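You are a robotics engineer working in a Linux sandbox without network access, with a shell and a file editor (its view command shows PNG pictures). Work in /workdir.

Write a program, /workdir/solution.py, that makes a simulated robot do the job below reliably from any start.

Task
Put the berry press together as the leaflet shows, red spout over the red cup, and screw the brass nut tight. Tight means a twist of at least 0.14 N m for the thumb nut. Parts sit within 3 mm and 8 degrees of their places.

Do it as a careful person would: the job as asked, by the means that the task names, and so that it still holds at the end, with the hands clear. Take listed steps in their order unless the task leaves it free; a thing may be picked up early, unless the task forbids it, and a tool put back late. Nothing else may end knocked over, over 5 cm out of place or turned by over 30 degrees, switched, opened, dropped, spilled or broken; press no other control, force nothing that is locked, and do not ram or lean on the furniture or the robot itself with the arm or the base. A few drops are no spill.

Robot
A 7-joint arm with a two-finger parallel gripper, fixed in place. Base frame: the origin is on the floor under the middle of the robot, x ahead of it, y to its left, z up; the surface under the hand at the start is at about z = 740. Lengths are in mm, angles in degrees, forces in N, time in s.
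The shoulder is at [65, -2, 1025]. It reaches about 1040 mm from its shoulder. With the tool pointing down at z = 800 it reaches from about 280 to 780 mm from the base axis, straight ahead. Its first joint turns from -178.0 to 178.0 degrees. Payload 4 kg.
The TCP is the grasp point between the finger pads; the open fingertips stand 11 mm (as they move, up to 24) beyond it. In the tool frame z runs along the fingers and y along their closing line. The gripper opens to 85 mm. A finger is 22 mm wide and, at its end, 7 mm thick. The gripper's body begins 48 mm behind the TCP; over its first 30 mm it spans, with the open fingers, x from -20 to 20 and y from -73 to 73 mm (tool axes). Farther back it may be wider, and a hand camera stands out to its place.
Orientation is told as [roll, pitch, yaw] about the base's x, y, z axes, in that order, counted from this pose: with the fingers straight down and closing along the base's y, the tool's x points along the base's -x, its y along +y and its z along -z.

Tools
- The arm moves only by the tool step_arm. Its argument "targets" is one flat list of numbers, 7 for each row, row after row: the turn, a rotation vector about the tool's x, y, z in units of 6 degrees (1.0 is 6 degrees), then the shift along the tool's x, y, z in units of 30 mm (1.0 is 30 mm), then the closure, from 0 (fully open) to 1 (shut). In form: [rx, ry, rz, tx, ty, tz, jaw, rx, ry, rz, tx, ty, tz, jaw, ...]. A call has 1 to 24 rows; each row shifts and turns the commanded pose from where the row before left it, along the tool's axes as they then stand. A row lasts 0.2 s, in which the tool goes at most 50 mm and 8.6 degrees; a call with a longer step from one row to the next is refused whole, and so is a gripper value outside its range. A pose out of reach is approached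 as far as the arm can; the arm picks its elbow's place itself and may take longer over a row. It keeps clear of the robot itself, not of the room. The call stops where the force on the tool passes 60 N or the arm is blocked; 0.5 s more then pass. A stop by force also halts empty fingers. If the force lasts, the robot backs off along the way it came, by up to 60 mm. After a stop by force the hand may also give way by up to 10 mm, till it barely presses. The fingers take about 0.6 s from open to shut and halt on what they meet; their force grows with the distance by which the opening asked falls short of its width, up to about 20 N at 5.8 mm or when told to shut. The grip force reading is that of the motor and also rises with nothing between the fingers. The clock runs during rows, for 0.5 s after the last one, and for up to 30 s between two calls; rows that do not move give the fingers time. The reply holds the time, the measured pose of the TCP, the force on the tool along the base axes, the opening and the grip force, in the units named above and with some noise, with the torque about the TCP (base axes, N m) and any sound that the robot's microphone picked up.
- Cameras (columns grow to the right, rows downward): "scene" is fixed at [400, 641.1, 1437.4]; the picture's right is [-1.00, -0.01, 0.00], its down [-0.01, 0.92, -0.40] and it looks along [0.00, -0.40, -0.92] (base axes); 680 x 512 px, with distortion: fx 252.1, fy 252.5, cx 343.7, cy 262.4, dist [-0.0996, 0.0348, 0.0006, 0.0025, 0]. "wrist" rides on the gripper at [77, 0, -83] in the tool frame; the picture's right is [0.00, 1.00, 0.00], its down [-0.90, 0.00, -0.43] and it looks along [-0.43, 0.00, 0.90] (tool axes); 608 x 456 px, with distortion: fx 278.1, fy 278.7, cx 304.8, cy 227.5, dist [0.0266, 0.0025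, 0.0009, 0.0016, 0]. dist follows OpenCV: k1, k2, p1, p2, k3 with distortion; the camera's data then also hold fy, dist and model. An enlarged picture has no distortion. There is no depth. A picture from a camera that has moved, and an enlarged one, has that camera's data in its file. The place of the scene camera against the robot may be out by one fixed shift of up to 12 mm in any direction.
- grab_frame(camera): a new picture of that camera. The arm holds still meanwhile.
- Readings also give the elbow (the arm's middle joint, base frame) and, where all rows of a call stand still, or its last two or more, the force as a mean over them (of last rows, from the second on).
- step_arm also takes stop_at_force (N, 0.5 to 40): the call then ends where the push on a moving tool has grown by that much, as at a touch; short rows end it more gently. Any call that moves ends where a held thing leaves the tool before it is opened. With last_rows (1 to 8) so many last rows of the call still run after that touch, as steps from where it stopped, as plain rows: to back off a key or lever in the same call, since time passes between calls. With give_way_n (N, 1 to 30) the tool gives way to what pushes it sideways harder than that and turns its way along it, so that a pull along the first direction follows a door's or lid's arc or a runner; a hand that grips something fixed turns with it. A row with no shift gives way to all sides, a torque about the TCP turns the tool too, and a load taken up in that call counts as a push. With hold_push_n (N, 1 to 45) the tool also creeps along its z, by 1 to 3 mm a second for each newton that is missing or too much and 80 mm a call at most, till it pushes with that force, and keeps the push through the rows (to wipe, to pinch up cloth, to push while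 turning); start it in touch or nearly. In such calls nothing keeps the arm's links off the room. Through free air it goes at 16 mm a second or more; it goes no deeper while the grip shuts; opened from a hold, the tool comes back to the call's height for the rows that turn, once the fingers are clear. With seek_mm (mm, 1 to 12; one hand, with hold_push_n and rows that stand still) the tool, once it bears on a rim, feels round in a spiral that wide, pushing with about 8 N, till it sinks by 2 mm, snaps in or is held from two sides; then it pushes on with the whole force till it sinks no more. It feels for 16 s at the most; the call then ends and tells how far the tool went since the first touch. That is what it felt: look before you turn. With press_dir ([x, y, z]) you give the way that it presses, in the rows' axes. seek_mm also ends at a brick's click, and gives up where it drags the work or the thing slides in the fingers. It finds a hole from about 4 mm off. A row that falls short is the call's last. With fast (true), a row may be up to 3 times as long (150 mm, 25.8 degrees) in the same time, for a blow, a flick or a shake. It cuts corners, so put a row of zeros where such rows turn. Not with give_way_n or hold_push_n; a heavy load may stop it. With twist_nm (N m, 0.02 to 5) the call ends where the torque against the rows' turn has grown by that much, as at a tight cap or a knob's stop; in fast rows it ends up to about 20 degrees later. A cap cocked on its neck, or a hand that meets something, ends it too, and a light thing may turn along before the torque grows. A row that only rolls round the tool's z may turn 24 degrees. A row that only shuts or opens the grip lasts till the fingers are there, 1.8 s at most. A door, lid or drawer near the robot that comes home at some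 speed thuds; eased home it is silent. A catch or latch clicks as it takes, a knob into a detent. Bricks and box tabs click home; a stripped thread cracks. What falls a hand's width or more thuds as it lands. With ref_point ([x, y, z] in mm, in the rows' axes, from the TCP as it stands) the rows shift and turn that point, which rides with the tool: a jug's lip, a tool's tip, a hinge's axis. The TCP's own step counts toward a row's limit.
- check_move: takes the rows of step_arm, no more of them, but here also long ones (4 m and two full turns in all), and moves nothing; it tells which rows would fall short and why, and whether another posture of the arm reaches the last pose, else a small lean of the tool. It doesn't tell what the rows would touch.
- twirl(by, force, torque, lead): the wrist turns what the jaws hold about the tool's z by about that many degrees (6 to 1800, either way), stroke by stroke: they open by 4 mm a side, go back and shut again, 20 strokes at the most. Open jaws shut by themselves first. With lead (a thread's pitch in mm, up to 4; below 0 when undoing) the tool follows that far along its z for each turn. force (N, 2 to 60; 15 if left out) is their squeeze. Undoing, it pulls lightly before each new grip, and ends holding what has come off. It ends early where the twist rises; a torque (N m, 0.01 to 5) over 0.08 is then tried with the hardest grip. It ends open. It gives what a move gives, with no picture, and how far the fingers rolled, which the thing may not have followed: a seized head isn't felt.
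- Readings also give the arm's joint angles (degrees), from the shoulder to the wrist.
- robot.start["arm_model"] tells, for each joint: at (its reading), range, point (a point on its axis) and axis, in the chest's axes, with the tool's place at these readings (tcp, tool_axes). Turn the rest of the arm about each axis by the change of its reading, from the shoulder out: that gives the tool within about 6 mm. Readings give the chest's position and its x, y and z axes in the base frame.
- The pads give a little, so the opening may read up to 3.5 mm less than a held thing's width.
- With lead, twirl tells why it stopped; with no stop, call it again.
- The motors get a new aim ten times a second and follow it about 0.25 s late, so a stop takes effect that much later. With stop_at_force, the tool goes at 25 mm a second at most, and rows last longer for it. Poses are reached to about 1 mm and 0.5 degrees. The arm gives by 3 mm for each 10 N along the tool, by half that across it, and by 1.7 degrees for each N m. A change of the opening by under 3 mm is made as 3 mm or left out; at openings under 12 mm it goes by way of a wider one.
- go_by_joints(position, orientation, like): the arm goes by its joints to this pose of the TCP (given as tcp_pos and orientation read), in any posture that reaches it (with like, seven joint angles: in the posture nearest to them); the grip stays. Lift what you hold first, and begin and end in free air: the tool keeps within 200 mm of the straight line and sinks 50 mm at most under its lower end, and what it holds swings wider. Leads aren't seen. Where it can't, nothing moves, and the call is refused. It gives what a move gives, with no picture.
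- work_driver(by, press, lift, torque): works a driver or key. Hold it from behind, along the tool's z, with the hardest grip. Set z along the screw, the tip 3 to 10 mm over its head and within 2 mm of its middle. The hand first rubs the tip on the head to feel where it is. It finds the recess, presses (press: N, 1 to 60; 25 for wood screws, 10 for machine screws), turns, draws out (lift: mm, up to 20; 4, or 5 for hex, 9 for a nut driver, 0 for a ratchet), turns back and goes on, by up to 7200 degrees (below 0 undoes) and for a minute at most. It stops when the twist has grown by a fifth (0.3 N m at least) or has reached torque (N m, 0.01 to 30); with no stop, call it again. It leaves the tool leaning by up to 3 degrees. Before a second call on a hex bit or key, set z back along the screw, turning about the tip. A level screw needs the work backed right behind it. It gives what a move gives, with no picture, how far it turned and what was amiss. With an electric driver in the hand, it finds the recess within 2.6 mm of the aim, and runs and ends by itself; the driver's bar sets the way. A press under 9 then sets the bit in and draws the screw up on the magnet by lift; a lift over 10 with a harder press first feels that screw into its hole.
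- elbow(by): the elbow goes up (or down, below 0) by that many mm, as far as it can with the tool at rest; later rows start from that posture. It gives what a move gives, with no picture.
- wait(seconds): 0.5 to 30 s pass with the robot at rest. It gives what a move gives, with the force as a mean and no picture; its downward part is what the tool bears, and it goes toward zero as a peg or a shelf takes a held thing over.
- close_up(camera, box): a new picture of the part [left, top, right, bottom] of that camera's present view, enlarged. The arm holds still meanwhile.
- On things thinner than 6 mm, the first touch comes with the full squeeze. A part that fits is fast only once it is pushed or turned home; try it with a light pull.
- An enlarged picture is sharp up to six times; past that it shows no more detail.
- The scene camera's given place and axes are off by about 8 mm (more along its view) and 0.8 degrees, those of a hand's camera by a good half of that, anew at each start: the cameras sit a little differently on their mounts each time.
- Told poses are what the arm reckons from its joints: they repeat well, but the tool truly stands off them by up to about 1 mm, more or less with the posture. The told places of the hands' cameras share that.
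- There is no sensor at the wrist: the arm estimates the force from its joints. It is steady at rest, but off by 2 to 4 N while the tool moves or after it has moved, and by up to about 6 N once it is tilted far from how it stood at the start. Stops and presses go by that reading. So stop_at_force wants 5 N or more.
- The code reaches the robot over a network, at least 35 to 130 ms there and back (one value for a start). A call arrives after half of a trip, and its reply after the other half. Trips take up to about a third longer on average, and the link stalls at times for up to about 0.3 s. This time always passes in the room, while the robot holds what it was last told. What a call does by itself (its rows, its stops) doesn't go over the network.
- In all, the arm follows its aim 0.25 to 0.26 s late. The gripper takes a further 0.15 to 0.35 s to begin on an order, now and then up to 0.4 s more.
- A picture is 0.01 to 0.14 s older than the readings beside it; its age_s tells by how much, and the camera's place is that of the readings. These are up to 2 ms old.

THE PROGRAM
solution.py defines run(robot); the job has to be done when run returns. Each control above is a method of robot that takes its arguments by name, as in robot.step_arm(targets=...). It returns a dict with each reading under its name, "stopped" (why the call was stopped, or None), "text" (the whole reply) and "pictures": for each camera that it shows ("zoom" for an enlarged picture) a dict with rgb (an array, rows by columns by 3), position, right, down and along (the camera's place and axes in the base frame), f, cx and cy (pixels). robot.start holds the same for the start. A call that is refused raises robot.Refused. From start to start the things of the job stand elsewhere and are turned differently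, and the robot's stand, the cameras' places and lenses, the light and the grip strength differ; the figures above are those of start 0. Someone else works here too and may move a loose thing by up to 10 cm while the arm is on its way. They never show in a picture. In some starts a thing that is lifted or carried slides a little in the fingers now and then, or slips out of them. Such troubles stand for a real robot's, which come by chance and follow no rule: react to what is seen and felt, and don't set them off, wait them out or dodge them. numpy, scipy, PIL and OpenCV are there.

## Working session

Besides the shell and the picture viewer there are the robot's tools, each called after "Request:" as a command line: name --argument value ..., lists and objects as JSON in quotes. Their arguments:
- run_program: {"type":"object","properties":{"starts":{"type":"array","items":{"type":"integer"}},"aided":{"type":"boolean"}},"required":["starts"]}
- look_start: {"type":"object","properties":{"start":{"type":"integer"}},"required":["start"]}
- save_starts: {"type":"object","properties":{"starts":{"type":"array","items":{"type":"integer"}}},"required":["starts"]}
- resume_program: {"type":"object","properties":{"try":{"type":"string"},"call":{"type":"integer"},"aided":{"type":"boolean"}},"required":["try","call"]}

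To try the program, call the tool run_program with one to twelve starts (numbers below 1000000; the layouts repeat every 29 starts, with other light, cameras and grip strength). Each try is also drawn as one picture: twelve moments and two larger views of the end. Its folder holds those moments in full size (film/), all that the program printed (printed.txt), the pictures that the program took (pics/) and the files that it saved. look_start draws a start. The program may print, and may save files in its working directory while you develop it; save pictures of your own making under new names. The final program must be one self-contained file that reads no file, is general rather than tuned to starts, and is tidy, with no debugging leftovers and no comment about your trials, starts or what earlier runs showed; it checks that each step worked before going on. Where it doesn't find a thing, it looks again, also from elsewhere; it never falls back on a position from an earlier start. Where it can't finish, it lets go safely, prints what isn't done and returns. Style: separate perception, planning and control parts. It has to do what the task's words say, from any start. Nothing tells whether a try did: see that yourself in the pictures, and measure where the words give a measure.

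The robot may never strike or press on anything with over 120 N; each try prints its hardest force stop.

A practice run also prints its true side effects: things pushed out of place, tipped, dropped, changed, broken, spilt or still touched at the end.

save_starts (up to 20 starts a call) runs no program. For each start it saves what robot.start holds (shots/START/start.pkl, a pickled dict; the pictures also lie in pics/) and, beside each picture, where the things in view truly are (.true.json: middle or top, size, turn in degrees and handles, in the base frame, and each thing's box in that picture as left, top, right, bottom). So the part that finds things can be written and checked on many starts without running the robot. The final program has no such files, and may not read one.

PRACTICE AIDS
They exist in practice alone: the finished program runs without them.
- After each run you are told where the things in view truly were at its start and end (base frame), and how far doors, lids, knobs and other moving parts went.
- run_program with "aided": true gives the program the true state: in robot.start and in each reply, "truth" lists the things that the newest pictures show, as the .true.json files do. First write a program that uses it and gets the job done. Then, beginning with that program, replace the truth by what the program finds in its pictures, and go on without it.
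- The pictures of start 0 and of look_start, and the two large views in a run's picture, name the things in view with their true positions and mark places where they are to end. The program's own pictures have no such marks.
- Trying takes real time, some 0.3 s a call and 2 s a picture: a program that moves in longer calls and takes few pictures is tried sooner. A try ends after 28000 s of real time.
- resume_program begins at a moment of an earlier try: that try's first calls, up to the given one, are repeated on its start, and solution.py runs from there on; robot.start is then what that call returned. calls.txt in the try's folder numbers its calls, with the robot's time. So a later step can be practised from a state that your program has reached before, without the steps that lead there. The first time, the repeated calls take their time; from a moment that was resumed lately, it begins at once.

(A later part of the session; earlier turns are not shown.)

```bash
cd /workdir; dev/build.sh final; awk 'length>120' solution.py | head; wc solution.py; cp solution.py /tmp/solution_final_$(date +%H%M).py; python -c "import ast;ast.parse(open('solution.py').read())"; tail -40 solution.py; cat dev/build.sh
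```

```text
  2143  12899 105984 solution.py
            arm.follow(arc[1:])
            arm.jaws(opening)
        arm.go(arc[:5:-1])
        return arm.meets_twist(torque)
    finally:
        arm.jaws(opening)
        arm.go([arm.aim @ shift(z=-BACK_OFF)], 12)


def tighten(scout):
    """Turns the nut until it resists and the pictures show it down on the crank."""
    world = scout.world
    for torque in (0.22, 0.22, 0.22, 0.2, 0.18, 0.17):
        resists = False
        with suppress(Mishap):
            resists = screw_down(scout, torque)
        scout.locate(NUT)
        if not world.on_rod(world.poses[NUT]):
            assemble(scout)
            continue
        world.fitted.add(NUT)
        if resists and (inverse(world.poses[FOOT]) @ world.poses[NUT])[2, 3] < NUT_HOME + 3:
            return
    raise Impasse("the nut did not come tight")


def run(robot):
    arm, world = Arm(robot), World(740.0)
    scout = Scout(arm, world)
    try:
        scout.take_stock(scout.find_foot())
        assemble(scout)
        tighten(scout)
        print("The press is put together and its nut is tight.")
    except (Impasse, Mishap) as trouble:
        with suppress(Mishap):
            arm.go([at_height(arm.aim, max(arm.aim[2, 3], world.travel_level))])
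            arm.jaws(85)
        missing = ", ".join(part.name for part in PLACES if part not in world.fitted) or "nothing"
        print(f"Not done: {trouble}. Still to fit: {missing}; the nut is not known to be tight.")
#!/bin/bash
cd /workdir; cat src/*.py > solution.py; [ "$1" = final ] || cat dev/trace.py >> solution.py; python -c "exec(open('solution.py').read())" 
rm -f log.txt
```

Request:
run_program --starts '[220,221,222,223,224,225,226,227,228,229,230,231]'

```text
start 220: the program ran to its end; ended at 1025 s after 512 calls; force stops 0; side effects: none; picture: runs/046_start220/film.png
truly, at the start (base frame, mm): berry press foot middle [350.0, 573.0, 854.0], turned 144.0 degrees; pulp cup middle [202.0, 512.0, 769.0], turned 74.0 degrees; juice cup middle [243.0, 393.0, 769.0], turned 173.0 degrees; press bowl middle [179.0, 775.0, 773.0], turned -47.0 degrees; cone sieve middle [89.0, 629.0, 774.0], turned -129.0 degrees; auger middle [397.0, 230.0, 794.0], turned -172.0 degrees; hopper middle [527.0, 408.0, 755.0], turned 43.0 degrees; berry press crank middle [18.0, 715.0, 762.0], turned 61.0 degrees; thumb nut middle [322.0, 415.0, 749.0], turned 128.0 degrees
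truly, at the end (base frame, mm): berry press foot middle [350.0, 573.0, 854.0], turned 144.0 degrees; pulp cup middle [422.0, 521.0, 785.0], turned 39.0 degrees; juice cup middle [276.0, 627.0, 785.0], turned -133.0 degrees; press bowl middle [350.0, 572.0, 857.0], turned 144.0 degrees; cone sieve middle [350.0, 573.0, 874.0], turned 135.0 degrees; auger middle [349.0, 573.0, 898.0], turned -86.0 degrees; hopper middle [349.0, 573.0, 916.0], turned 83.0 degrees; berry press crank middle [346.0, 616.0, 957.0], turned 94.0 degrees; thumb nut middle [350.0, 573.0, 964.0], turned 123.0 degrees; leaflet middle [463.0, 759.0, 873.0], turned -40.0 degrees; drying board middle [444.0, 298.0, 763.0], turned -45.0 degrees
truly, parts that move: egg box lid turns from 0 (shut) to 150 (open) degrees: -0 at the start, -0 to -0 on the way, -0 at the end
The press is put together and its nut is tight.

start 221: the program ran to its end; ended at 1214 s after 558 calls; force stops 0; side effects: none; picture: runs/046_start221/film.png
truly, at the start (base frame, mm): berry press foot middle [463.0, 478.0, 854.0], turned -35.0 degrees; pulp cup middle [284.0, 460.0, 769.0], turned -23.0 degrees; juice cup middle [419.0, 254.0, 769.0], turned -18.0 degrees; press bowl middle [295.0, 680.0, 773.0], turned 152.0 degrees; cone sieve middle [157.0, 535.0, 774.0], turned 36.0 degrees; auger middle [468.0, 114.0, 794.0], turned -154.0 degrees; hopper middle [597.0, 260.0, 755.0], turned -20.0 degrees; berry press crank middle [365.0, 362.0, 762.0], turned 0.0 degrees; thumb nut middle [733.0, 280.0, 749.0], turned -117.0 degrees; drying board middle [521.0, 141.0, 763.0], turned -66.0 degrees
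truly, at the end (base frame, mm): berry press foot middle [462.0, 478.0, 854.0], turned -35.0 degrees; pulp cup middle [388.0, 531.0, 785.0], turned -14.0 degrees; juice cup middle [535.0, 426.0, 785.0], turned 111.0 degrees; press bowl middle [461.0, 478.0, 857.0], turned -36.0 degrees; cone sieve middle [462.0, 478.0, 874.0], turned -30.0 degrees; auger middle [462.0, 478.0, 898.0], turned 169.0 degrees; hopper middle [462.0, 477.0, 916.0], turned 21.0 degrees; berry press crank middle [505.0, 470.0, 957.0], turned -11.0 degrees; thumb nut middle [462.0, 478.0, 964.0], turned -76.0 degrees; leaflet middle [638.0, 622.0, 873.0], turned -45.0 degrees
truly, parts that move: egg box lid turns from 0 (shut) to 150 (open) degrees: -0 at the start, -0 to -0 on the way, -0 at the end
The press is put together and its nut is tight.

start 222: the program ran to its end; ended at 994 s after 480 calls; force stops 0; side effects: none; picture: runs/046_start222/film.png
truly, at the start (base frame, mm): berry press foot middle [423.0, 454.0, 854.0], turned -39.0 degrees; pulp cup middle [219.0, 318.0, 769.0], turned -7.0 degrees; juice cup middle [384.0, 264.0, 769.0], turned -39.0 degrees; press bowl middle [220.0, 705.0, 773.0], turned 42.0 degrees; cone sieve middle [99.0, 515.0, 774.0], turned 175.0 degrees; auger middle [534.0, 257.0, 794.0], turned -45.0 degrees; hopper middle [624.0, 335.0, 755.0], turned -43.0 degrees; berry press crank middle [296.0, 365.0, 762.0], turned -50.0 degrees; thumb nut middle [308.0, 247.0, 749.0], turned -20.0 degrees; green hood middle [21.0, 714.0, 765.0], turned -45.0 degrees; orange feeding bottle middle [110.0, 795.0, 799.0], turned -45.0 degrees; orange screw ring middle [-46.0, 774.0, 750.0], turned -45.0 degrees
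truly, at the end (base frame, mm): berry press foot middle [423.0, 454.0, 854.0], turned -39.0 degrees; pulp cup middle [352.0, 510.0, 785.0], turned 44.0 degrees; juice cup middle [494.0, 398.0, 785.0], turned -63.0 degrees; press bowl middle [422.0, 455.0, 857.0], turned -39.0 degrees; cone sieve middle [423.0, 453.0, 874.0], turned 92.0 degrees; auger middle [423.0, 454.0, 898.0], turned 19.0 degrees; hopper middle [423.0, 453.0, 916.0], turned -7.0 degrees; berry press crank middle [438.0, 413.0, 957.0], turned -71.0 degrees; thumb nut middle [423.0, 454.0, 964.0], turned -122.0 degrees; leaflet middle [559.0, 644.0, 873.0], turned -46.0 degrees; drying board middle [479.0, 192.0, 763.0], turned -45.0 degrees
truly, parts that move: egg box lid turns from 0 (shut) to 150 (open) degrees: -0 at the start, -0 to -0 on the way, -0 at the end
The press is put together and its nut is tight.

start 223: the program ran to its end; ended at 1122 s after 515 calls; force stops 0; side effects: none; picture: runs/046_start223/film.png
truly, at the start (base frame, mm): berry press foot middle [409.0, 512.0, 854.0], turned 130.0 degrees; pulp cup middle [199.0, 462.0, 769.0], turned 168.0 degrees; juice cup middle [418.0, 316.0, 769.0], turned 15.0 degrees; press bowl middle [221.0, 678.0, 773.0], turned -114.0 degrees; cone sieve middle [113.0, 545.0, 774.0], turned -158.0 degrees; auger middle [605.0, 275.0, 775.0], turned 158.0 degrees; hopper middle [643.0, 336.0, 755.0], turned -42.0 degrees; berry press crank middle [326.0, 420.0, 762.0], turned -62.0 degrees; thumb nut middle [329.0, 293.0, 749.0], turned -79.0 degrees; drying board middle [515.0, 228.0, 763.0], turned -45.0 degrees; egg box lid middle [665.0, -70.0, 814.0], turned to -0.0 degrees (shut 0.0, open 150.0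); egg box middle [665.0, -71.0, 773.0], turned 145.0 degrees
truly, at the end (base frame, mm): berry press foot middle [409.0, 512.0, 854.0], turned 130.0 degrees; pulp cup middle [468.0, 442.0, 785.0], turned 118.0 degrees; juice cup middle [351.0, 579.0, 785.0], turned -65.0 degrees; press bowl middle [410.0, 510.0, 857.0], turned 130.0 degrees; cone sieve middle [410.0, 511.0, 874.0], turned 107.0 degrees; auger middle [409.0, 511.0, 898.0], turned -173.0 degrees; hopper middle [409.0, 512.0, 916.0], turned -32.0 degrees; berry press crank middle [366.0, 506.0, 957.0], turned -173.0 degrees; thumb nut middle [409.0, 512.0, 964.0], turned 23.0 degrees; leaflet middle [581.0, 665.0, 873.0], turned -40.0 degrees; drying board middle [515.0, 228.0, 763.0], turned -45.0 degrees
truly, parts that move: egg box lid turns from 0 (shut) to 150 (open) degrees: -0 at the start, -0 to -0 on the way, -0 at the end
The press is put together and its nut is tight.

start 224: the program ran to its end; ended at 1055 s after 494 calls; force stops 0; side effects: none; picture: runs/046_start224/film.png
truly, at the start (base frame, mm): berry press foot middle [429.0, 462.0, 854.0], turned -58.0 degrees; pulp cup middle [173.0, 382.0, 769.0], turned -101.0 degrees; juice cup middle [412.0, 256.0, 769.0], turned 69.0 degrees; press bowl middle [225.0, 625.0, 773.0], turned -15.0 degrees; cone sieve middle [100.0, 502.0, 774.0], turned -38.0 degrees; auger middle [494.0, 72.0, 794.0], turned 141.0 degrees; hopper middle [601.0, 321.0, 755.0], turned -59.0 degrees; berry press crank middle [294.0, 340.0, 762.0], turned -103.0 degrees; thumb nut middle [612.0, 135.0, 754.0], turned 77.0 degrees; drying board middle [539.0, 172.0, 763.0], turned -59.0 degrees
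truly, at the end (base frame, mm): berry press foot middle [429.0, 462.0, 854.0], turned -57.0 degrees; pulp cup middle [381.0, 538.0, 785.0], turned 127.0 degrees; juice cup middle [477.0, 386.0, 785.0], turned 57.0 degrees; press bowl middle [428.0, 463.0, 857.0], turned -57.0 degrees; cone sieve middle [430.0, 462.0, 874.0], turned -142.0 degrees; auger middle [429.0, 463.0, 898.0], turned 127.0 degrees; hopper middle [429.0, 462.0, 916.0], turned -26.0 degrees; berry press crank middle [456.0, 428.0, 957.0], turned -53.0 degrees; thumb nut middle [429.0, 462.0, 964.0], turned 33.0 degrees; leaflet middle [570.0, 622.0, 873.0], turned -43.0 degrees; drying board middle [539.0, 172.0, 763.0], turned -59.0 degrees
truly, parts that move: egg box lid turns from 0 (shut) to 150 (open) degrees: -0 at the start, -0 to -0 on the way, -0 at the end
The press is put together and its nut is tight.

start 225: the program ran to its end; ended at 984 s after 480 calls; force stops 0; side effects: none; picture: runs/046_start225/film.png
truly, at the start (base frame, mm): berry press foot middle [487.0, 560.0, 854.0], turned -42.0 degrees; pulp cup middle [339.0, 331.0, 769.0], turned -38.0 degrees; juice cup middle [375.0, 414.0, 769.0], turned -157.0 degrees; press bowl middle [305.0, 703.0, 773.0], turned -109.0 degrees; cone sieve middle [141.0, 614.0, 774.0], turned 49.0 degrees; auger middle [475.0, 339.0, 806.0], turned -111.0 degrees; hopper middle [641.0, 411.0, 755.0], turned -51.0 degrees; berry press crank middle [263.0, 502.0, 762.0], turned -87.0 degrees; thumb nut middle [442.0, 235.0, 749.0], turned 86.0 degrees
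truly, at the end (base frame, mm): berry press foot middle [488.0, 560.0, 854.0], turned -42.0 degrees; pulp cup middle [420.0, 620.0, 785.0], turned 5.0 degrees; juice cup middle [555.0, 500.0, 785.0], turned 177.0 degrees; press bowl middle [487.0, 560.0, 857.0], turned -42.0 degrees; cone sieve middle [488.0, 559.0, 874.0], turned -54.0 degrees; auger middle [488.0, 560.0, 898.0], turned -137.0 degrees; hopper middle [489.0, 560.0, 916.0], turned -18.0 degrees; berry press crank middle [457.0, 530.0, 957.0], turned -137.0 degrees; thumb nut middle [488.0, 560.0, 964.0], turned 28.0 degrees; drying board middle [456.0, 332.0, 763.0], turned -52.0 degrees; leaflet middle [642.0, 689.0, 873.0], turned -45.0 degrees
truly, parts that move: egg box lid turns from 0 (shut) to 150 (open) degrees: -0 at the start, -0 to -0 on the way, -0 at the end
The press is put together and its nut is tight.

start 226: the program ran to its end; ended at 1024 s after 517 calls; force stops 0; side effects: none; picture: runs/046_start226/film.png
truly, at the start (base frame, mm): berry press foot middle [419.0, 593.0, 854.0], turned -44.0 degrees; pulp cup middle [277.0, 531.0, 769.0], turned 94.0 degrees; juice cup middle [325.0, 311.0, 769.0], turned 152.0 degrees; press bowl middle [288.0, 834.0, 773.0], turned -154.0 degrees; cone sieve middle [155.0, 658.0, 774.0], turned 86.0 degrees; auger middle [366.0, 399.0, 794.0], turned -64.0 degrees; hopper middle [567.0, 403.0, 755.0], turned -2.0 degrees; berry press crank middle [58.0, 597.0, 762.0], turned 128.0 degrees; thumb nut middle [417.0, 204.0, 749.0], turned 165.0 degrees
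truly, at the end (base frame, mm): berry press foot middle [419.0, 593.0, 854.0], turned -44.0 degrees; pulp cup middle [354.0, 655.0, 785.0], turned 5.0 degrees; juice cup middle [485.0, 530.0, 785.0], turned 123.0 degrees; press bowl middle [418.0, 594.0, 857.0], turned -44.0 degrees; cone sieve middle [419.0, 593.0, 874.0], turned -2.0 degrees; auger middle [419.0, 593.0, 898.0], turned -110.0 degrees; hopper middle [419.0, 593.0, 916.0], turned -16.0 degrees; berry press crank middle [434.0, 634.0, 957.0], turned 70.0 degrees; thumb nut middle [419.0, 593.0, 964.0], turned 121.0 degrees; leaflet middle [577.0, 694.0, 873.0], turned -46.0 degrees; drying board middle [479.0, 263.0, 763.0], turned -45.0 degrees
truly, parts that move: egg box lid turns from 0 (shut) to 150 (open) degrees: -0 at the start, -0 to -0 on the way, -0 at the end
The press is put together and its nut is tight.

start 227: the program ran to its end; ended at 1143 s after 517 calls; force stops 0; side effects: none; picture: runs/046_start227/film.png
truly, at the start (base frame, mm): berry press foot middle [590.0, 194.0, 854.0], turned 84.0 degrees; pulp cup middle [368.0, 346.0, 769.0], turned -171.0 degrees; juice cup middle [424.0, 136.0, 769.0], turned -161.0 degrees; press bowl middle [496.0, 444.0, 773.0], turned 98.0 degrees; cone sieve middle [368.0, 491.0, 774.0], turned -101.0 degrees; auger middle [336.0, 163.0, 794.0], turned -75.0 degrees; hopper middle [572.0, -113.0, 755.0], turned -147.0 degrees; berry press crank middle [442.0, 250.0, 762.0], turned 138.0 degrees; thumb nut middle [356.0, -97.0, 749.0], turned -160.0 degrees
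truly, at the end (base frame, mm): berry press foot middle [590.0, 194.0, 854.0], turned 84.0 degrees; pulp cup middle [581.0, 105.0, 785.0], turned 137.0 degrees; juice cup middle [600.0, 283.0, 785.0], turned 42.0 degrees; press bowl middle [589.0, 193.0, 857.0], turned 84.0 degrees; cone sieve middle [590.0, 194.0, 874.0], turned 148.0 degrees; auger middle [590.0, 194.0, 898.0], turned -34.0 degrees; hopper middle [589.0, 194.0, 916.0], turned -109.0 degrees; berry press crank middle [614.0, 230.0, 957.0], turned 56.0 degrees; thumb nut middle [590.0, 194.0, 964.0], turned 180.0 degrees; leaflet middle [798.0, 164.0, 873.0], turned -88.0 degrees; drying board middle [425.0, -103.0, 763.0], turned -90.0 degrees
truly, parts that move: egg box lid turns from 0 (shut) to 150 (open) degrees: -0 at the start, -0 to -0 on the way, -0 at the end
The press is put together and its nut is tight.

start 228: the program ran to its end; ended at 939 s after 483 calls; force stops 0; side effects: none; picture: runs/046_start228/film.png
truly, at the start (base frame, mm): berry press foot middle [329.0, 657.0, 854.0], turned -36.0 degrees; pulp cup middle [154.0, 623.0, 769.0], turned -160.0 degrees; juice cup middle [305.0, 421.0, 769.0], turned -153.0 degrees; press bowl middle [130.0, 817.0, 773.0], turned -38.0 degrees; cone sieve middle [38.0, 711.0, 774.0], turned 124.0 degrees; auger middle [429.0, 414.0, 806.0], turned -45.0 degrees; hopper middle [551.0, 525.0, 755.0], turned -46.0 degrees; berry press crank middle [228.0, 538.0, 762.0], turned 38.0 degrees; thumb nut middle [525.0, 342.0, 749.0], turned 46.0 degrees; drying board middle [445.0, 398.0, 763.0], turned -45.0 degrees
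truly, at the end (base frame, mm): berry press foot middle [329.0, 658.0, 854.0], turned -36.0 degrees; pulp cup middle [256.0, 711.0, 785.0], turned 119.0 degrees; juice cup middle [402.0, 606.0, 785.0], turned 171.0 degrees; press bowl middle [328.0, 658.0, 857.0], turned -36.0 degrees; cone sieve middle [329.0, 658.0, 874.0], turned 41.0 degrees; auger middle [329.0, 658.0, 898.0], turned 12.0 degrees; hopper middle [329.0, 659.0, 916.0], turned -6.0 degrees; berry press crank middle [371.0, 667.0, 957.0], turned 12.0 degrees; thumb nut middle [329.0, 658.0, 964.0], turned 26.0 degrees; drying board middle [444.0, 398.0, 763.0], turned -45.0 degrees; leaflet middle [492.0, 848.0, 873.0], turned -44.0 degrees
truly, parts that move: egg box lid turns from 0 (shut) to 150 (open) degrees: -0 at the start, -0 to -0 on the way, -0 at the end
The press is put together and its nut is tight.

start 229: the program ran to its end; ended at 1008 s after 479 calls; force stops 0; side effects: none; picture: runs/046_start229/film.png
truly, at the start (base frame, mm): berry press foot middle [379.0, 612.0, 854.0], turned -52.0 degrees; pulp cup middle [171.0, 557.0, 769.0], turned 36.0 degrees; juice cup middle [366.0, 419.0, 769.0], turned -167.0 degrees; press bowl middle [199.0, 746.0, 773.0], turned 43.0 degrees; cone sieve middle [95.0, 625.0, 774.0], turned 41.0 degrees; auger middle [405.0, 221.0, 794.0], turned -46.0 degrees; hopper middle [541.0, 410.0, 755.0], turned 131.0 degrees; berry press crank middle [287.0, 468.0, 762.0], turned -133.0 degrees; thumb nut middle [301.0, 297.0, 749.0], turned -150.0 degrees
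truly, at the end (base frame, mm): berry press foot middle [379.0, 612.0, 854.0], turned -51.0 degrees; pulp cup middle [322.0, 683.0, 785.0], turned -75.0 degrees; juice cup middle [434.0, 542.0, 785.0], turned 156.0 degrees; press bowl middle [378.0, 613.0, 857.0], turned -52.0 degrees; cone sieve middle [378.0, 612.0, 874.0], turned -55.0 degrees; auger middle [378.0, 612.0, 898.0], turned 35.0 degrees; hopper middle [378.0, 612.0, 916.0], turned 169.0 degrees; berry press crank middle [403.0, 577.0, 957.0], turned -55.0 degrees; thumb nut middle [379.0, 612.0, 964.0], turned 144.0 degrees; leaflet middle [512.0, 753.0, 873.0], turned -44.0 degrees; drying board middle [444.0, 298.0, 763.0], turned -45.0 degrees
truly, parts that move: egg box lid turns from 0 (shut) to 150 (open) degrees: -0 at the start, -0 to -0 on the way, -0 at the end
The press is put together and its nut is tight.

start 230: the program ran to its end; ended at 1192 s after 554 calls; force stops 0; side effects: none; picture: runs/046_start230/film.png
truly, at the start (base frame, mm): berry press foot middle [480.0, 469.0, 854.0], turned -60.0 degrees; pulp cup middle [324.0, 425.0, 769.0], turned -49.0 degrees; juice cup middle [631.0, 214.0, 769.0], turned -132.0 degrees; press bowl middle [324.0, 673.0, 773.0], turned 131.0 degrees; cone sieve middle [198.0, 525.0, 774.0], turned -136.0 degrees; auger middle [532.0, 237.0, 806.0], turned -107.0 degrees; hopper middle [693.0, 318.0, 755.0], turned 143.0 degrees; berry press crank middle [372.0, 303.0, 762.0], turned -86.0 degrees; thumb nut middle [544.0, 100.0, 749.0], turned -175.0 degrees
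truly, at the end (base frame, mm): berry press foot middle [480.0, 469.0, 854.0], turned -60.0 degrees; pulp cup middle [435.0, 547.0, 785.0], turned -161.0 degrees; juice cup middle [526.0, 391.0, 785.0], turned -116.0 degrees; press bowl middle [479.0, 470.0, 857.0], turned -61.0 degrees; cone sieve middle [481.0, 469.0, 874.0], turned 164.0 degrees; auger middle [481.0, 469.0, 898.0], turned -48.0 degrees; hopper middle [481.0, 469.0, 916.0], turned 83.0 degrees; berry press crank middle [448.0, 440.0, 957.0], turned -138.0 degrees; thumb nut middle [480.0, 469.0, 964.0], turned 168.0 degrees; leaflet middle [656.0, 612.0, 873.0], turned -46.0 degrees; drying board middle [550.0, 192.0, 763.0], turned -45.0 degrees
truly, parts that move: egg box lid turns from 0 (shut) to 150 (open) degrees: -0 at the start, -0 to -0 on the way, -0 at the end
The press is put together and its nut is tight.

start 231: the program ran to its end; ended at 1129 s after 550 calls; force stops 0; side effects: none; picture: runs/046_start231/film.png
truly, at the start (base frame, mm): berry press foot middle [347.0, 496.0, 854.0], turned -38.0 degrees; pulp cup middle [257.0, 343.0, 769.0], turned -157.0 degrees; juice cup middle [161.0, 374.0, 769.0], turned -132.0 degrees; press bowl middle [221.0, 738.0, 773.0], turned 114.0 degrees; cone sieve middle [123.0, 641.0, 774.0], turned 137.0 degrees; auger middle [355.0, 174.0, 794.0], turned -117.0 degrees; hopper middle [550.0, 312.0, 755.0], turned 96.0 degrees; berry press crank middle [178.0, 466.0, 762.0], turned -28.0 degrees; thumb nut middle [288.0, 248.0, 749.0], turned 128.0 degrees; drying board middle [369.0, 258.0, 763.0], turned -47.0 degrees; leaflet middle [598.0, 604.0, 873.0], turned -45.0 degrees
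truly, at the end (base frame, mm): berry press foot middle [347.0, 496.0, 854.0], turned -38.0 degrees; pulp cup middle [276.0, 552.0, 785.0], turned -120.0 degrees; juice cup middle [418.0, 440.0, 785.0], turned 145.0 degrees; press bowl middle [346.0, 497.0, 857.0], turned -39.0 degrees; cone sieve middle [347.0, 496.0, 874.0], turned 126.0 degrees; auger middle [347.0, 497.0, 898.0], turned -170.0 degrees; hopper middle [348.0, 496.0, 916.0], turned 133.0 degrees; berry press crank middle [355.0, 454.0, 957.0], turned -80.0 degrees; thumb nut middle [347.0, 496.0, 964.0], turned -99.0 degrees; leaflet middle [598.0, 604.0, 873.0], turned -45.0 degrees; drying board middle [369.0, 258.0, 763.0], turned -47.0 degrees
truly, parts that move: egg box lid turns from 0 (shut) to 150 (open) degrees: -0 at the start, -0 to -0 on the way, -0 at the end
The press is put together and its nut is tight.
```

```bash
cd /workdir; ls runs/046_start220 runs/046_start220/film; tail -12 runs/046_start220/calls.txt | cut -c1-220; for s in 220 221 222 223 224 225 226 227 228 229 230 231; do echo $s $(cat runs/046_start$s/printed.txt | tail -2); done
```

```text
runs/046_start220:
calls.txt
film
film.png
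pics
printed.txt
solution.py

runs/046_start220/film:
00_0s.png
01_31s.png
02_104s.png
03_140s.png
04_175s.png
05_263s.png
06_328s.png
07_454s.png
08_564s.png
09_694s.png
10_954s.png
11_1025s.png
500 997.6 s step_arm
501 1009.6 s twirl
502 1010.4 s step_arm
503 1012.6 s step_arm
504 1013.8 s step_arm
505 1015.0 s step_arm
506 1018.4 s go_by_joints
507 1019.6 s step_arm
508 1019.6 s close_up
509 1023.6 s go_by_joints
510 1024.7 s step_arm
511 1024.8 s close_up
220 The press is put together and its nut is tight.
221 The press is put together and its nut is tight.
222 The press is put together and its nut is tight.
223 The press is put together and its nut is tight.
224 The press is put together and its nut is tight.
225 The press is put together and its nut is tight.
226 The press is put together and its nut is tight.
227 The press is put together and its nut is tight.
228 The press is put together and its nut is tight.
229 The press is put together and its nut is tight.
230 The press is put together and its nut is tight.
231 The press is put together and its nut is tight.
```

View /workdir/runs/046_start221/film.png

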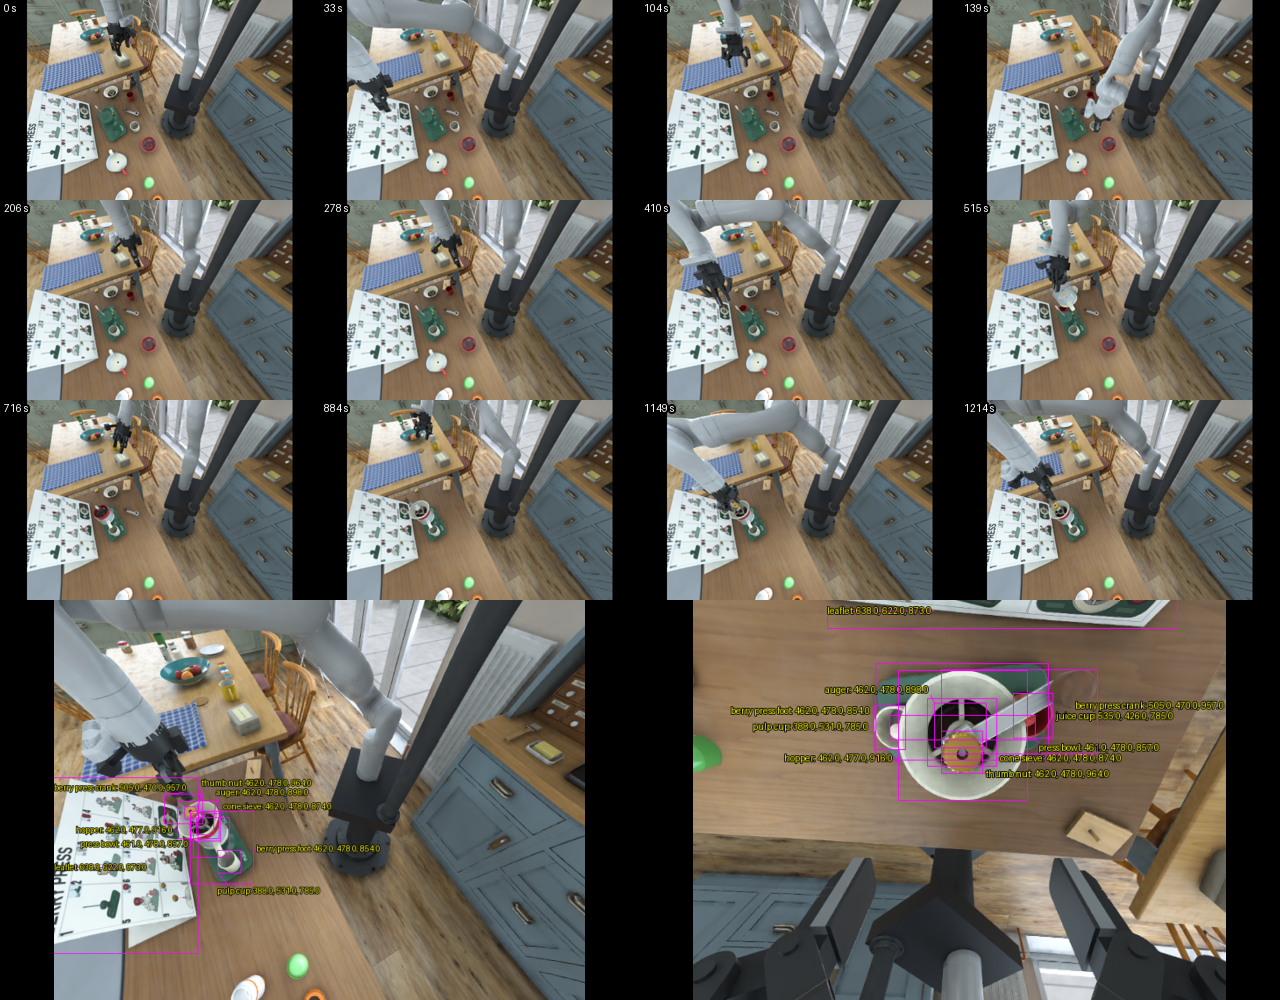

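```bash
cd /workdir; ls runs/046_start221/film; ls runs/046_start221/pics | head -30; ls runs/046_start221/pics | tail -5; python - <<'E'
from PIL import Image
import glob
f=sorted(glob.glob('runs/046_start221/film/*.png'))
ims=[Image.open(x) for x in (f[0],f[2],f[6],f[-1])]
print(ims[0].size)
W,H=ims[0].size
out=Image.new('RGB',(1200,1000))
for i,im in enumerate(ims):
    c=im.crop((int(W*.2),int(H*.3),int(W*.55),int(H*.3+W*.35*5/6))).resize((600,500),Image.LANCZOS)
    out.paste(c,((i%2)*600,(i//2)*500))
out.save('/tmp/b221.png')
E
```

```text
00_0s.png
01_33s.png
02_104s.png
03_139s.png
04_206s.png
05_278s.png
06_410s.png
07_515s.png
08_716s.png
09_884s.png
10_1149s.png
11_1214s.png
000_scene.json
000_scene.png
000_wrist.json
000_wrist.png
004_wrist.json
004_wrist.png
008_wrist.json
008_wrist.png
012_wrist.json
012_wrist.png
016_wrist.json
016_wrist.png
020_wrist.json
020_wrist.png
024_wrist.json
024_wrist.png
028_wrist.json
028_wrist.png
031_wrist.json
031_wrist.png
035_wrist.json
035_wrist.png
039_zoom.json
039_zoom.png
043_zoom.json
043_zoom.png
047_zoom.json
047_zoom.png
051_zoom.json
051_zoom.png
479_zoom.png
604_zoom.json
604_zoom.png
608_zoom.json
608_zoom.png
(640, 400)
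```

View /tmp/b221.png

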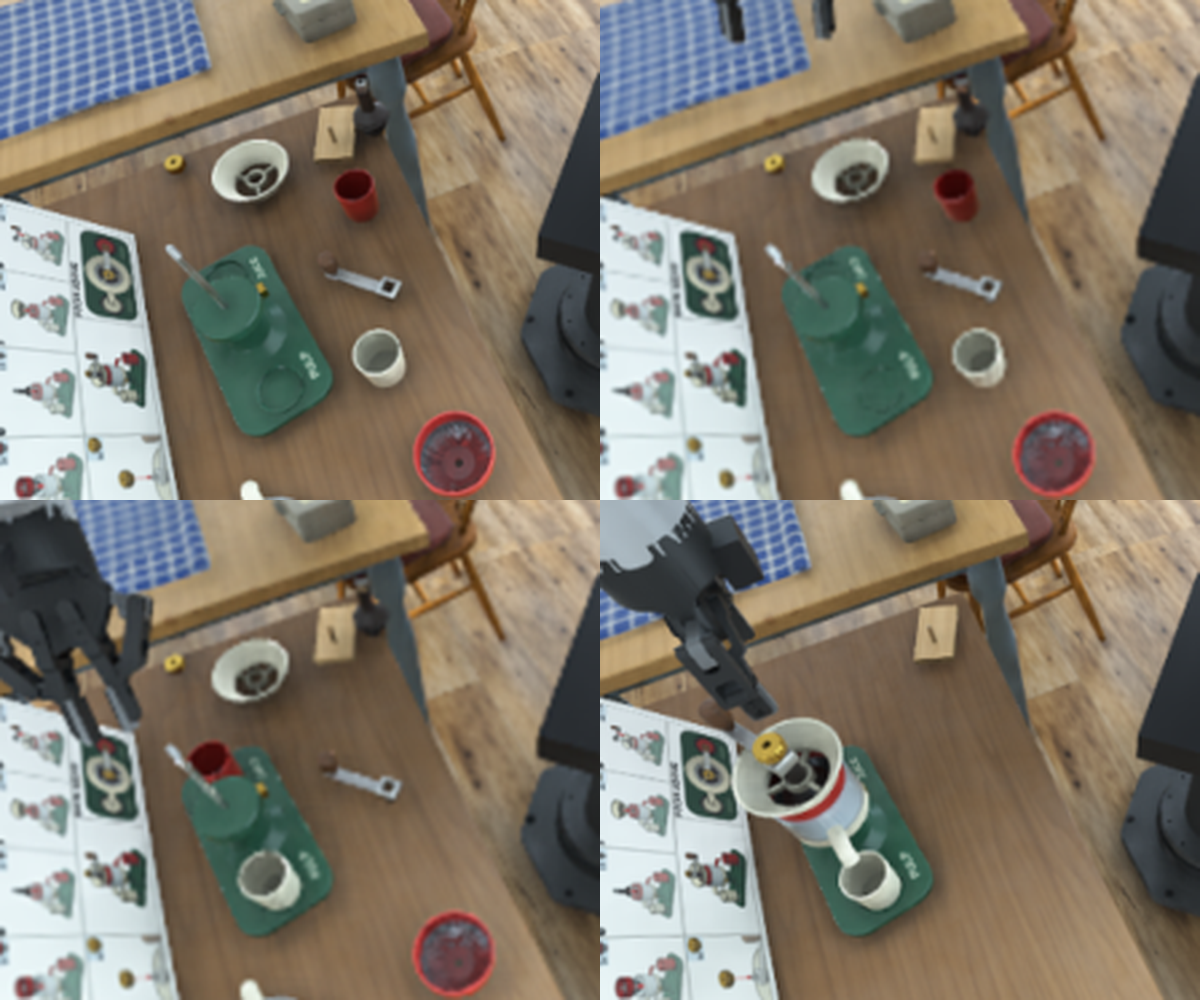

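```bash
cd /workdir; grep -n -i -E "print\(|open\(|truth|aided|trial|start [0-9]|debug|TODO|pickle|imwrite|np\.save|sleep" solution.py; python -m pyflakes solution.py 2>&1 | head; cat src/00_head.py; cat src/80_job.py
```

```text
2137:        print("The press is put together and its nut is tight.")
2143:        print(f"Not done: {trouble}. Still to fit: {missing}; the nut is not known to be tight.")
python3.13: No module named pyflakes
"""Assembles the berry press in the leaflet's order and tightens its thumb nut.

The file has five parts: geometry (frames and the shapes of the parts), perception (finding and
measuring the parts in pictures), planning (reach, clearance, choice of grips), control (moving
the arm and the gripper) and the job itself. Lengths are in mm, angles in degrees.
"""
import itertools
from contextlib import suppress
from copy import copy
from dataclasses import dataclass, replace
from functools import cache, cached_property, partial

import cv2
import numpy as np
from scipy import ndimage
from scipy.optimize import least_squares
from scipy.spatial import ConvexHull, cKDTree
from scipy.spatial.transform import Rotation

# ======================================================================================
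# Geometry
# ======================================================================================

X, Y, Z = np.eye(3)
TOOL_DOWN = np.diag([-1.0, 1.0, -1.0])
OVERTURN = np.diag([-1.0, 1.0, -1.0, 1.0])


def unit(v):
    return v / np.maximum(np.linalg.norm(v, axis=-1, keepdims=True), 1e-9)


def wrap(angle, period=360.0):
    return (angle + period / 2) % period - period / 2


def frame(position=(0, 0, 0), axes=None):
    pose = np.eye(4)
    pose[:3, 3] = position
    if axes is not None:
        pose[:3, :3] = axes
    return pose


def shift(x=0.0, y=0.0, z=0.0):
    return frame((x, y, z))


def turn(axis, angle):
    return frame(axes=Rotation.from_rotvec(np.asarray(axis, float) * angle, degrees=True).as_matrix())


def twist(vector):
    """The pose for three shifts followed by a rotation vector."""
    return frame(vector[:3], Rotation.from_rotvec(vector[3:], degrees=True).as_matrix())


def untwist(pose):
    return np.r_[pose[:3, 3], Rotation.from_matrix(pose[:3, :3]).as_rotvec(degrees=True)]


def inverse(pose):
    return frame(-pose[:3, :3].T @ pose[:3, 3], pose[:3, :3].T)


def apply(pose, points):
    return np.asarray(points, float) @ pose[:3, :3].T + pose[:3, 3]


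def bearing(vector):
    return float(np.degrees(np.arctan2(vector[1], vector[0])))


def heading(angle):
    return np.array([np.cos(np.radians(angle)), np.sin(np.radians(angle)), 0.0])


def angle_between(a, b):
    return float(np.degrees(np.arccos(np.clip(unit(a) @ unit(b), -1, 1))))


def tilt(pose):
    return angle_between(pose[:3, 2], Z)


def aligned(pose, direction, pivot=(0, 0, 0)):
    """The pose turned the least about its own point `pivot` so that its z is `direction`."""
    axis = unit(np.cross(pose[:3, 2], direction))
    centre = frame(apply(pose, pivot))
    return centre @ turn(axis, angle_between(pose[:3, 2], direction)) @ inverse(centre) @ pose


def between(a, b, share):
    rotation = untwist(inverse(a) @ b)[3:]
    return frame(a[:3, 3] + share * (b[:3, 3] - a[:3, 3]), (a @ turn(rotation, share))[:3, :3])


def separation(a, b):
    """Distance and angle between two poses."""
    step = untwist(inverse(a) @ b)
    return float(np.linalg.norm(step[:3])), float(np.linalg.norm(step[3:]))


def at_height(pose, z):
    return shift(z=z - pose[2, 3]) @ pose


def tool_pose(reading):
    spin = Rotation.from_euler("xyz", reading["orientation"], degrees=True)
    return frame(reading["tcp_pos"], spin.as_matrix() @ TOOL_DOWN)


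class Fitter:
    """Picks up one part and puts it into its seat."""

    # The shifts and turns with which a part that catches is tried again.
    NUDGES = ((0, 0, 0), (0, 0, 0), (1.3, 0, 3), (-1.3, 0, -3), (0, 1.3, 3), (0, -1.3, -3),
              (1.9, 1.9, 0), (-1.9, -1.9, 0), (1.9, -1.9, 0), (-1.9, 1.9, 0))

    def __init__(self, scout, part):
        self.scout, self.arm, self.reach, self.world, self.part = scout, scout.arm, scout.reach, scout.world, part
        self.plan = self.held = self.origin = self.doubted = None
        self.failed, self.attempts, self.dead_ends, self.trouble = [], 0, 0, "it wouldn't stay in its place"
        self.seat_in_doubt = self.seat_rechecked = False

    def advance(self):
        """Notes the part as fitted if the pictures show it in its place, and else makes one attempt at that."""
        self.scout.locate(self.part)
        if is_seated(self.world, self.part):
            self.world.fitted.add(self.part)
            self.seat_in_doubt = False
        elif self.seat_in_doubt:
            self.scout.locate_foot()
            self.seat_in_doubt, self.seat_rechecked = False, True
        elif self.attempts == ATTEMPTS:
            raise Impasse(f"the {self.part.name} could not be fitted: {self.trouble}")
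        else:
            self.attempts += 1
            try:
                self.attempt()
            except Mishap as mishap:
                self.trouble = mishap
                self.recover()

    def attempt(self):
        if self.part is CRANK and not self.world.on_rod(self.world.poses[CRANK]):
            self.scout.locate_square()
        self.plan = choose_plan(self.reach, self.world, self.part, self.failed)
        if self.plan is not None:
            self.pick_up()
            self.put_down(self.carry(self.plan.seat), self.plan.drop)
        elif self.dead_ends < 3:  # what seems to be in the way may have been moved
            self.dead_ends += 1
            self.scout.take_stock(self.world.poses[FOOT], self.part)
        else:
            raise Impasse(f"there is no safe way to take hold of the {self.part.name}")

    def approach(self):
        """Closes in on the part, looking on the way whether it is still there; returns its pose.

        One poor view doesn't count against a place that has been confirmed since the last such view."""
        grip, pose = self.plan.grip, self.world.poses[self.part]
        confirmed = self.doubted is not None and self.part.distance(self.doubted, pose) < 4
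        self.scout.travel(grip.backed(pose @ inverse(self.plan.held), BACK_OFF), grip.width + 2 * grip.play)
        for back in (BACK_OFF, 28):
            self.arm.go([grip.backed(pose @ inverse(self.plan.held), back)], 15)
            fit = remeasure(self.part, pose, self.scout.close_view(self.part, pose), 1.5)
            if fit.quality > DOUBTFUL and self.part.distance(fit.pose, pose) < 4.5:
                pose = fit.pose
            elif not confirmed:
                self.doubted = self.world.poses[self.part]
                self.failed.pop()
                self.arm.go([grip.backed(pose @ inverse(self.plan.held), BACK_OFF)], 15)
                raise Mishap("it is no longer where it was")
        return pose

    def pick_up(self):
        """Grips the part and lifts it. The grip counts as failed until the part is seen in the jaws."""
        self.failed.append(self.world.poses[self.part] @ inverse(self.plan.held))
        grip, pose = self.plan.grip, self.approach()
        if not self.arm.feel(pose @ inverse(self.plan.held), 9):
            self.arm.follow([grip.backed(self.arm.aim, BACK_OFF)], 10)
            raise Mishap("the hand met something on its way")
        self.arm.jaws(0)
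        if abs(self.arm.opening - grip.width) > 6:
            self.let_go()
            raise Mishap("the jaws didn't close on it as planned")
        self.held, self.origin = inverse(self.arm.tool) @ pose, pose
        self.arm.go([shift(z=self.world.rise(pose, self.plan.seat.pose)) @ self.arm.aim], 8)
        self.watch()
        self.failed.pop()

    def watch(self):
        """Measures the part in the jaws and returns its pose."""
        view = self.scout.close_view(self.part, self.arm.tool @ self.held, 10)
        tool = self.scout.eyes.tool_at(view)
        fit = follow_in_hand(self.part, tool @ self.held, view, tool)
        if fit.quality < DOUBTFUL or not self.is_holding():
            raise Mishap("it isn't in the jaws as it should be")
        self.held = inverse(tool) @ fit.pose
        return fit.pose

    def is_holding(self):
        return self.held is not None and self.arm.opening > self.plan.grip.width / 2

    def hold_at(self, pose):
        """The tool's pose that puts the held part at this pose."""
        return pose @ inverse(self.held)

    def bring(self, goal):
        """Takes the tool to the goal by a way on which the held part clears everything."""
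        load = np.vstack([apply(self.held, self.part.points), hand_points(self.plan.grip.width)])
        up, over = Planner(self.reach, self.world, self.part).route(self.arm.aim, self.arm.joints, goal, load)
        if separation(self.arm.aim, up)[0] > 5:
            self.arm.go([up])
        self.arm.swing(over)
        self.arm.go([goal])

    def carry(self, seat):
        """Brings the part over its seat; returns the seat as it is seen from there."""
        over, threads = shift(z=seat.entry) @ seat.pose, self.world.on_rod(seat.pose)
        if threads and self.world.on_rod(self.origin):
            start = self.arm.aim @ self.held
            self.arm.go([self.hold_at(between(start, over, k / 12)) for k in range(1, 13)])
            return seat
        goal = shift(z=10) @ self.hold_at(over)
        landmark, owner = (SQUARE, AUGER) if threads and self.part is CRANK else (ROD, FOOT)
        pose = self.world.poses[owner]
        screens = [hand_shape(self.arm.opening)[0], self.part.mesh.at(self.held)]
        station = sighting_pose(self.reach, goal, screens, apply(pose, landmark.middle)) if threads else None
        self.bring(goal if station is None else station)
        self.seat_in_doubt = bool(seat.gates)
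        if station is not None:
            seat = replace(seat, pose=self.sight(landmark, pose) @ seat.pose)
        self.watch()
        self.arm.go([shift(z=10 + seat.entry) @ self.hold_at(seat.pose)], 20)
        return seat

    def sight(self, landmark, pose):
        """The small move of the seat that a close look at the rod's tip or the auger's square calls for.

        Where glare hides that, the foot as a whole still shows whether the press has stayed in its place."""
        screens = [self.part.mesh.at(self.arm.tool @ self.held)] + self.world.meshes(pose, self.part, FOOT)
        for part, expected in ((landmark, pose), (FOOT, self.world.poses[FOOT])):
            view = self.scout.eyes.look(apply(expected, part.points), [] if part is SQUARE else screens)
            fit = remeasure(part, expected, view, 1.2)
            if fit.score > LIKELY and separation(fit.pose, expected)[0] < 3.5:
                return np.eye(4) if part is FOOT else at_height(fit.pose, pose[2, 3]) @ inverse(pose)
        if not self.seat_rechecked:
            raise Mishap(f"the {landmark.name} isn't where it was")
        return np.eye(4)

    def put_down(self, seat, drop):
        """Lowers the part past the heights at which it may catch, then into its seat, and lets go."""
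        def lower(pose, height):
            self.arm.feel(self.hold_at(shift(z=height) @ pose))
            return self.watch()[2, 3] < pose[2, 3] + height + 3.2

        for gate in seat.gates:
            for x, y, yaw in self.NUDGES:
                lower(seat.pose, gate + 6)
                if lower(seat.pose @ shift(x, y) @ turn(Z, 0 if self.part.is_round else yaw), max(gate - 8, drop)):
                    break
            else:
                self.failed.append(self.arm.aim)
                raise Mishap("it catches on the way into its place")
        self.arm.feel(self.hold_at(shift(z=drop - 1) @ seat.pose))
        self.world.note(self.part, seat.pose)
        self.let_go()

    def let_go(self):
        grip = self.plan.grip
        self.held = None
        self.arm.jaws(grip.width + 2 * RELEASE_PLAY)
        self.arm.go([grip.backed(self.arm.aim, BACK_OFF)], 12)

    def recover(self):
        """Frees the hand after a mishap. A part still in the jaws is set down; a lost one is expected below them,
        and it may have struck the cups."""
        if self.held is None:
            return
        self.arm.jaws(0)
        pose = self.arm.tool @ self.held
        with suppress(Mishap):
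            if self.is_holding():
                self.world.note(self.part, pose)
                self.set_aside()
            else:
                over_seat = np.linalg.norm((pose - self.plan.seat.pose)[:2, 3]) < 8
                fallen = at_height(pose, self.world.table - 200)  # noting lifts it onto the table
                self.world.note(self.part, self.plan.seat.pose if over_seat else fallen)
                if BOWL not in self.world.fitted:
                    self.world.fitted -= set(CUPS)
        with suppress(Mishap):
            self.let_go()

    def set_aside(self):
        """Lowers the held part onto a free place on the table, or else onto the place that it came from.

        One that has only been lifted off the drying board goes back there, as the peg may still be in it."""
        now = self.arm.aim @ self.held
        is_over_board = BOARD in self.world.poses and np.linalg.norm((now - self.origin)[:2, 3]) < 15 \
            and cKDTree(apply(self.world.poses[BOARD], BOARD.points)).query(self.origin[:3, 3])[0] < 10
        planner, seats = Planner(self.reach, self.world, self.part), table_seats(self.world, self.part)
        plan = seats and not is_over_board and planner.best_put(planner.releases(seats), self.plan.grip, self.held)
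        pose = plan.seat.pose if plan else self.origin
        if self.world.on_rod(now):
            self.arm.go([shift(z=self.world.rise(now, pose) + 10) @ self.arm.aim], 8)
        if not self.world.on_rod(pose) and not is_over_board:
            self.bring(shift(z=50) @ self.hold_at(pose))
        self.arm.feel(shift(z=-4) @ self.hold_at(pose))
        self.world.note(self.part, pose)


def assemble(scout):
    """Works on the first part of the leaflet's order that isn't known to be in its place, until there is none."""
    fitters = [Fitter(scout, part) for part in PLACES]
    while waiting := [fitter for fitter in fitters if fitter.part not in scout.world.fitted]:
        waiting[0].advance()


def screw_down(scout, torque):
    """Screws the nut down in quarter turns about the rod; tells whether it then resists with that torque."""
    arm, world, opening = scout.arm, scout.world, 29 + 2 * RELEASE_PLAY
    height = (inverse(world.poses[FOOT]) @ world.poses[NUT])[2, 3]
    centre, travel = apply(world.poses[NUT], (0, 0, 11.5)), max(height - NUT_HOME, 0)
    stance = screwing_stance(scout.reach, world, centre)
    if stance is None:
        raise Impasse("the hand can't turn the nut where the press stands")
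    facing, lean = stance
    scout.travel(nut_hold(centre, facing, lean) @ shift(z=-BACK_OFF), opening)
    try:
        if not arm.feel(nut_hold(centre, facing, lean)):
            raise Mishap("the hand met something on its way to the nut")
        for stroke in range(int(4 * travel / THREAD_PITCH) + 6):
            level = centre - Z * min(stroke * THREAD_PITCH / 4, travel)
            arc = [nut_hold(level, facing + angle, lean) for angle in STROKE]
            arm.go(arc[::-1] if stroke else arc[5::-1])
            arm.jaws(0)
            arm.follow(arc[1:])
            arm.jaws(opening)
        arm.go(arc[:5:-1])
        return arm.meets_twist(torque)
    finally:
        arm.jaws(opening)
        arm.go([arm.aim @ shift(z=-BACK_OFF)], 12)


def tighten(scout):
    """Turns the nut until it resists and the pictures show it down on the crank."""
    world = scout.world
    for torque in (0.22, 0.22, 0.22, 0.2, 0.18, 0.17):
        resists = False
        with suppress(Mishap):
            resists = screw_down(scout, torque)
        scout.locate(NUT)
        if not world.on_rod(world.poses[NUT]):
            assemble(scout)
            continue
        world.fitted.add(NUT)
        if resists and (inverse(world.poses[FOOT]) @ world.poses[NUT])[2, 3] < NUT_HOME + 3:
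            return
    raise Impasse("the nut did not come tight")


def run(robot):
    arm, world = Arm(robot), World(740.0)
    scout = Scout(arm, world)
    try:
        scout.take_stock(scout.find_foot())
        assemble(scout)
        tighten(scout)
        print("The press is put together and its nut is tight.")
    except (Impasse, Mishap) as trouble:
        with suppress(Mishap):
            arm.go([at_height(arm.aim, max(arm.aim[2, 3], world.travel_level))])
            arm.jaws(85)
        missing = ", ".join(part.name for part in PLACES if part not in world.fitted) or "nothing"
        print(f"Not done: {trouble}. Still to fit: {missing}; the nut is not known to be tight.")
```

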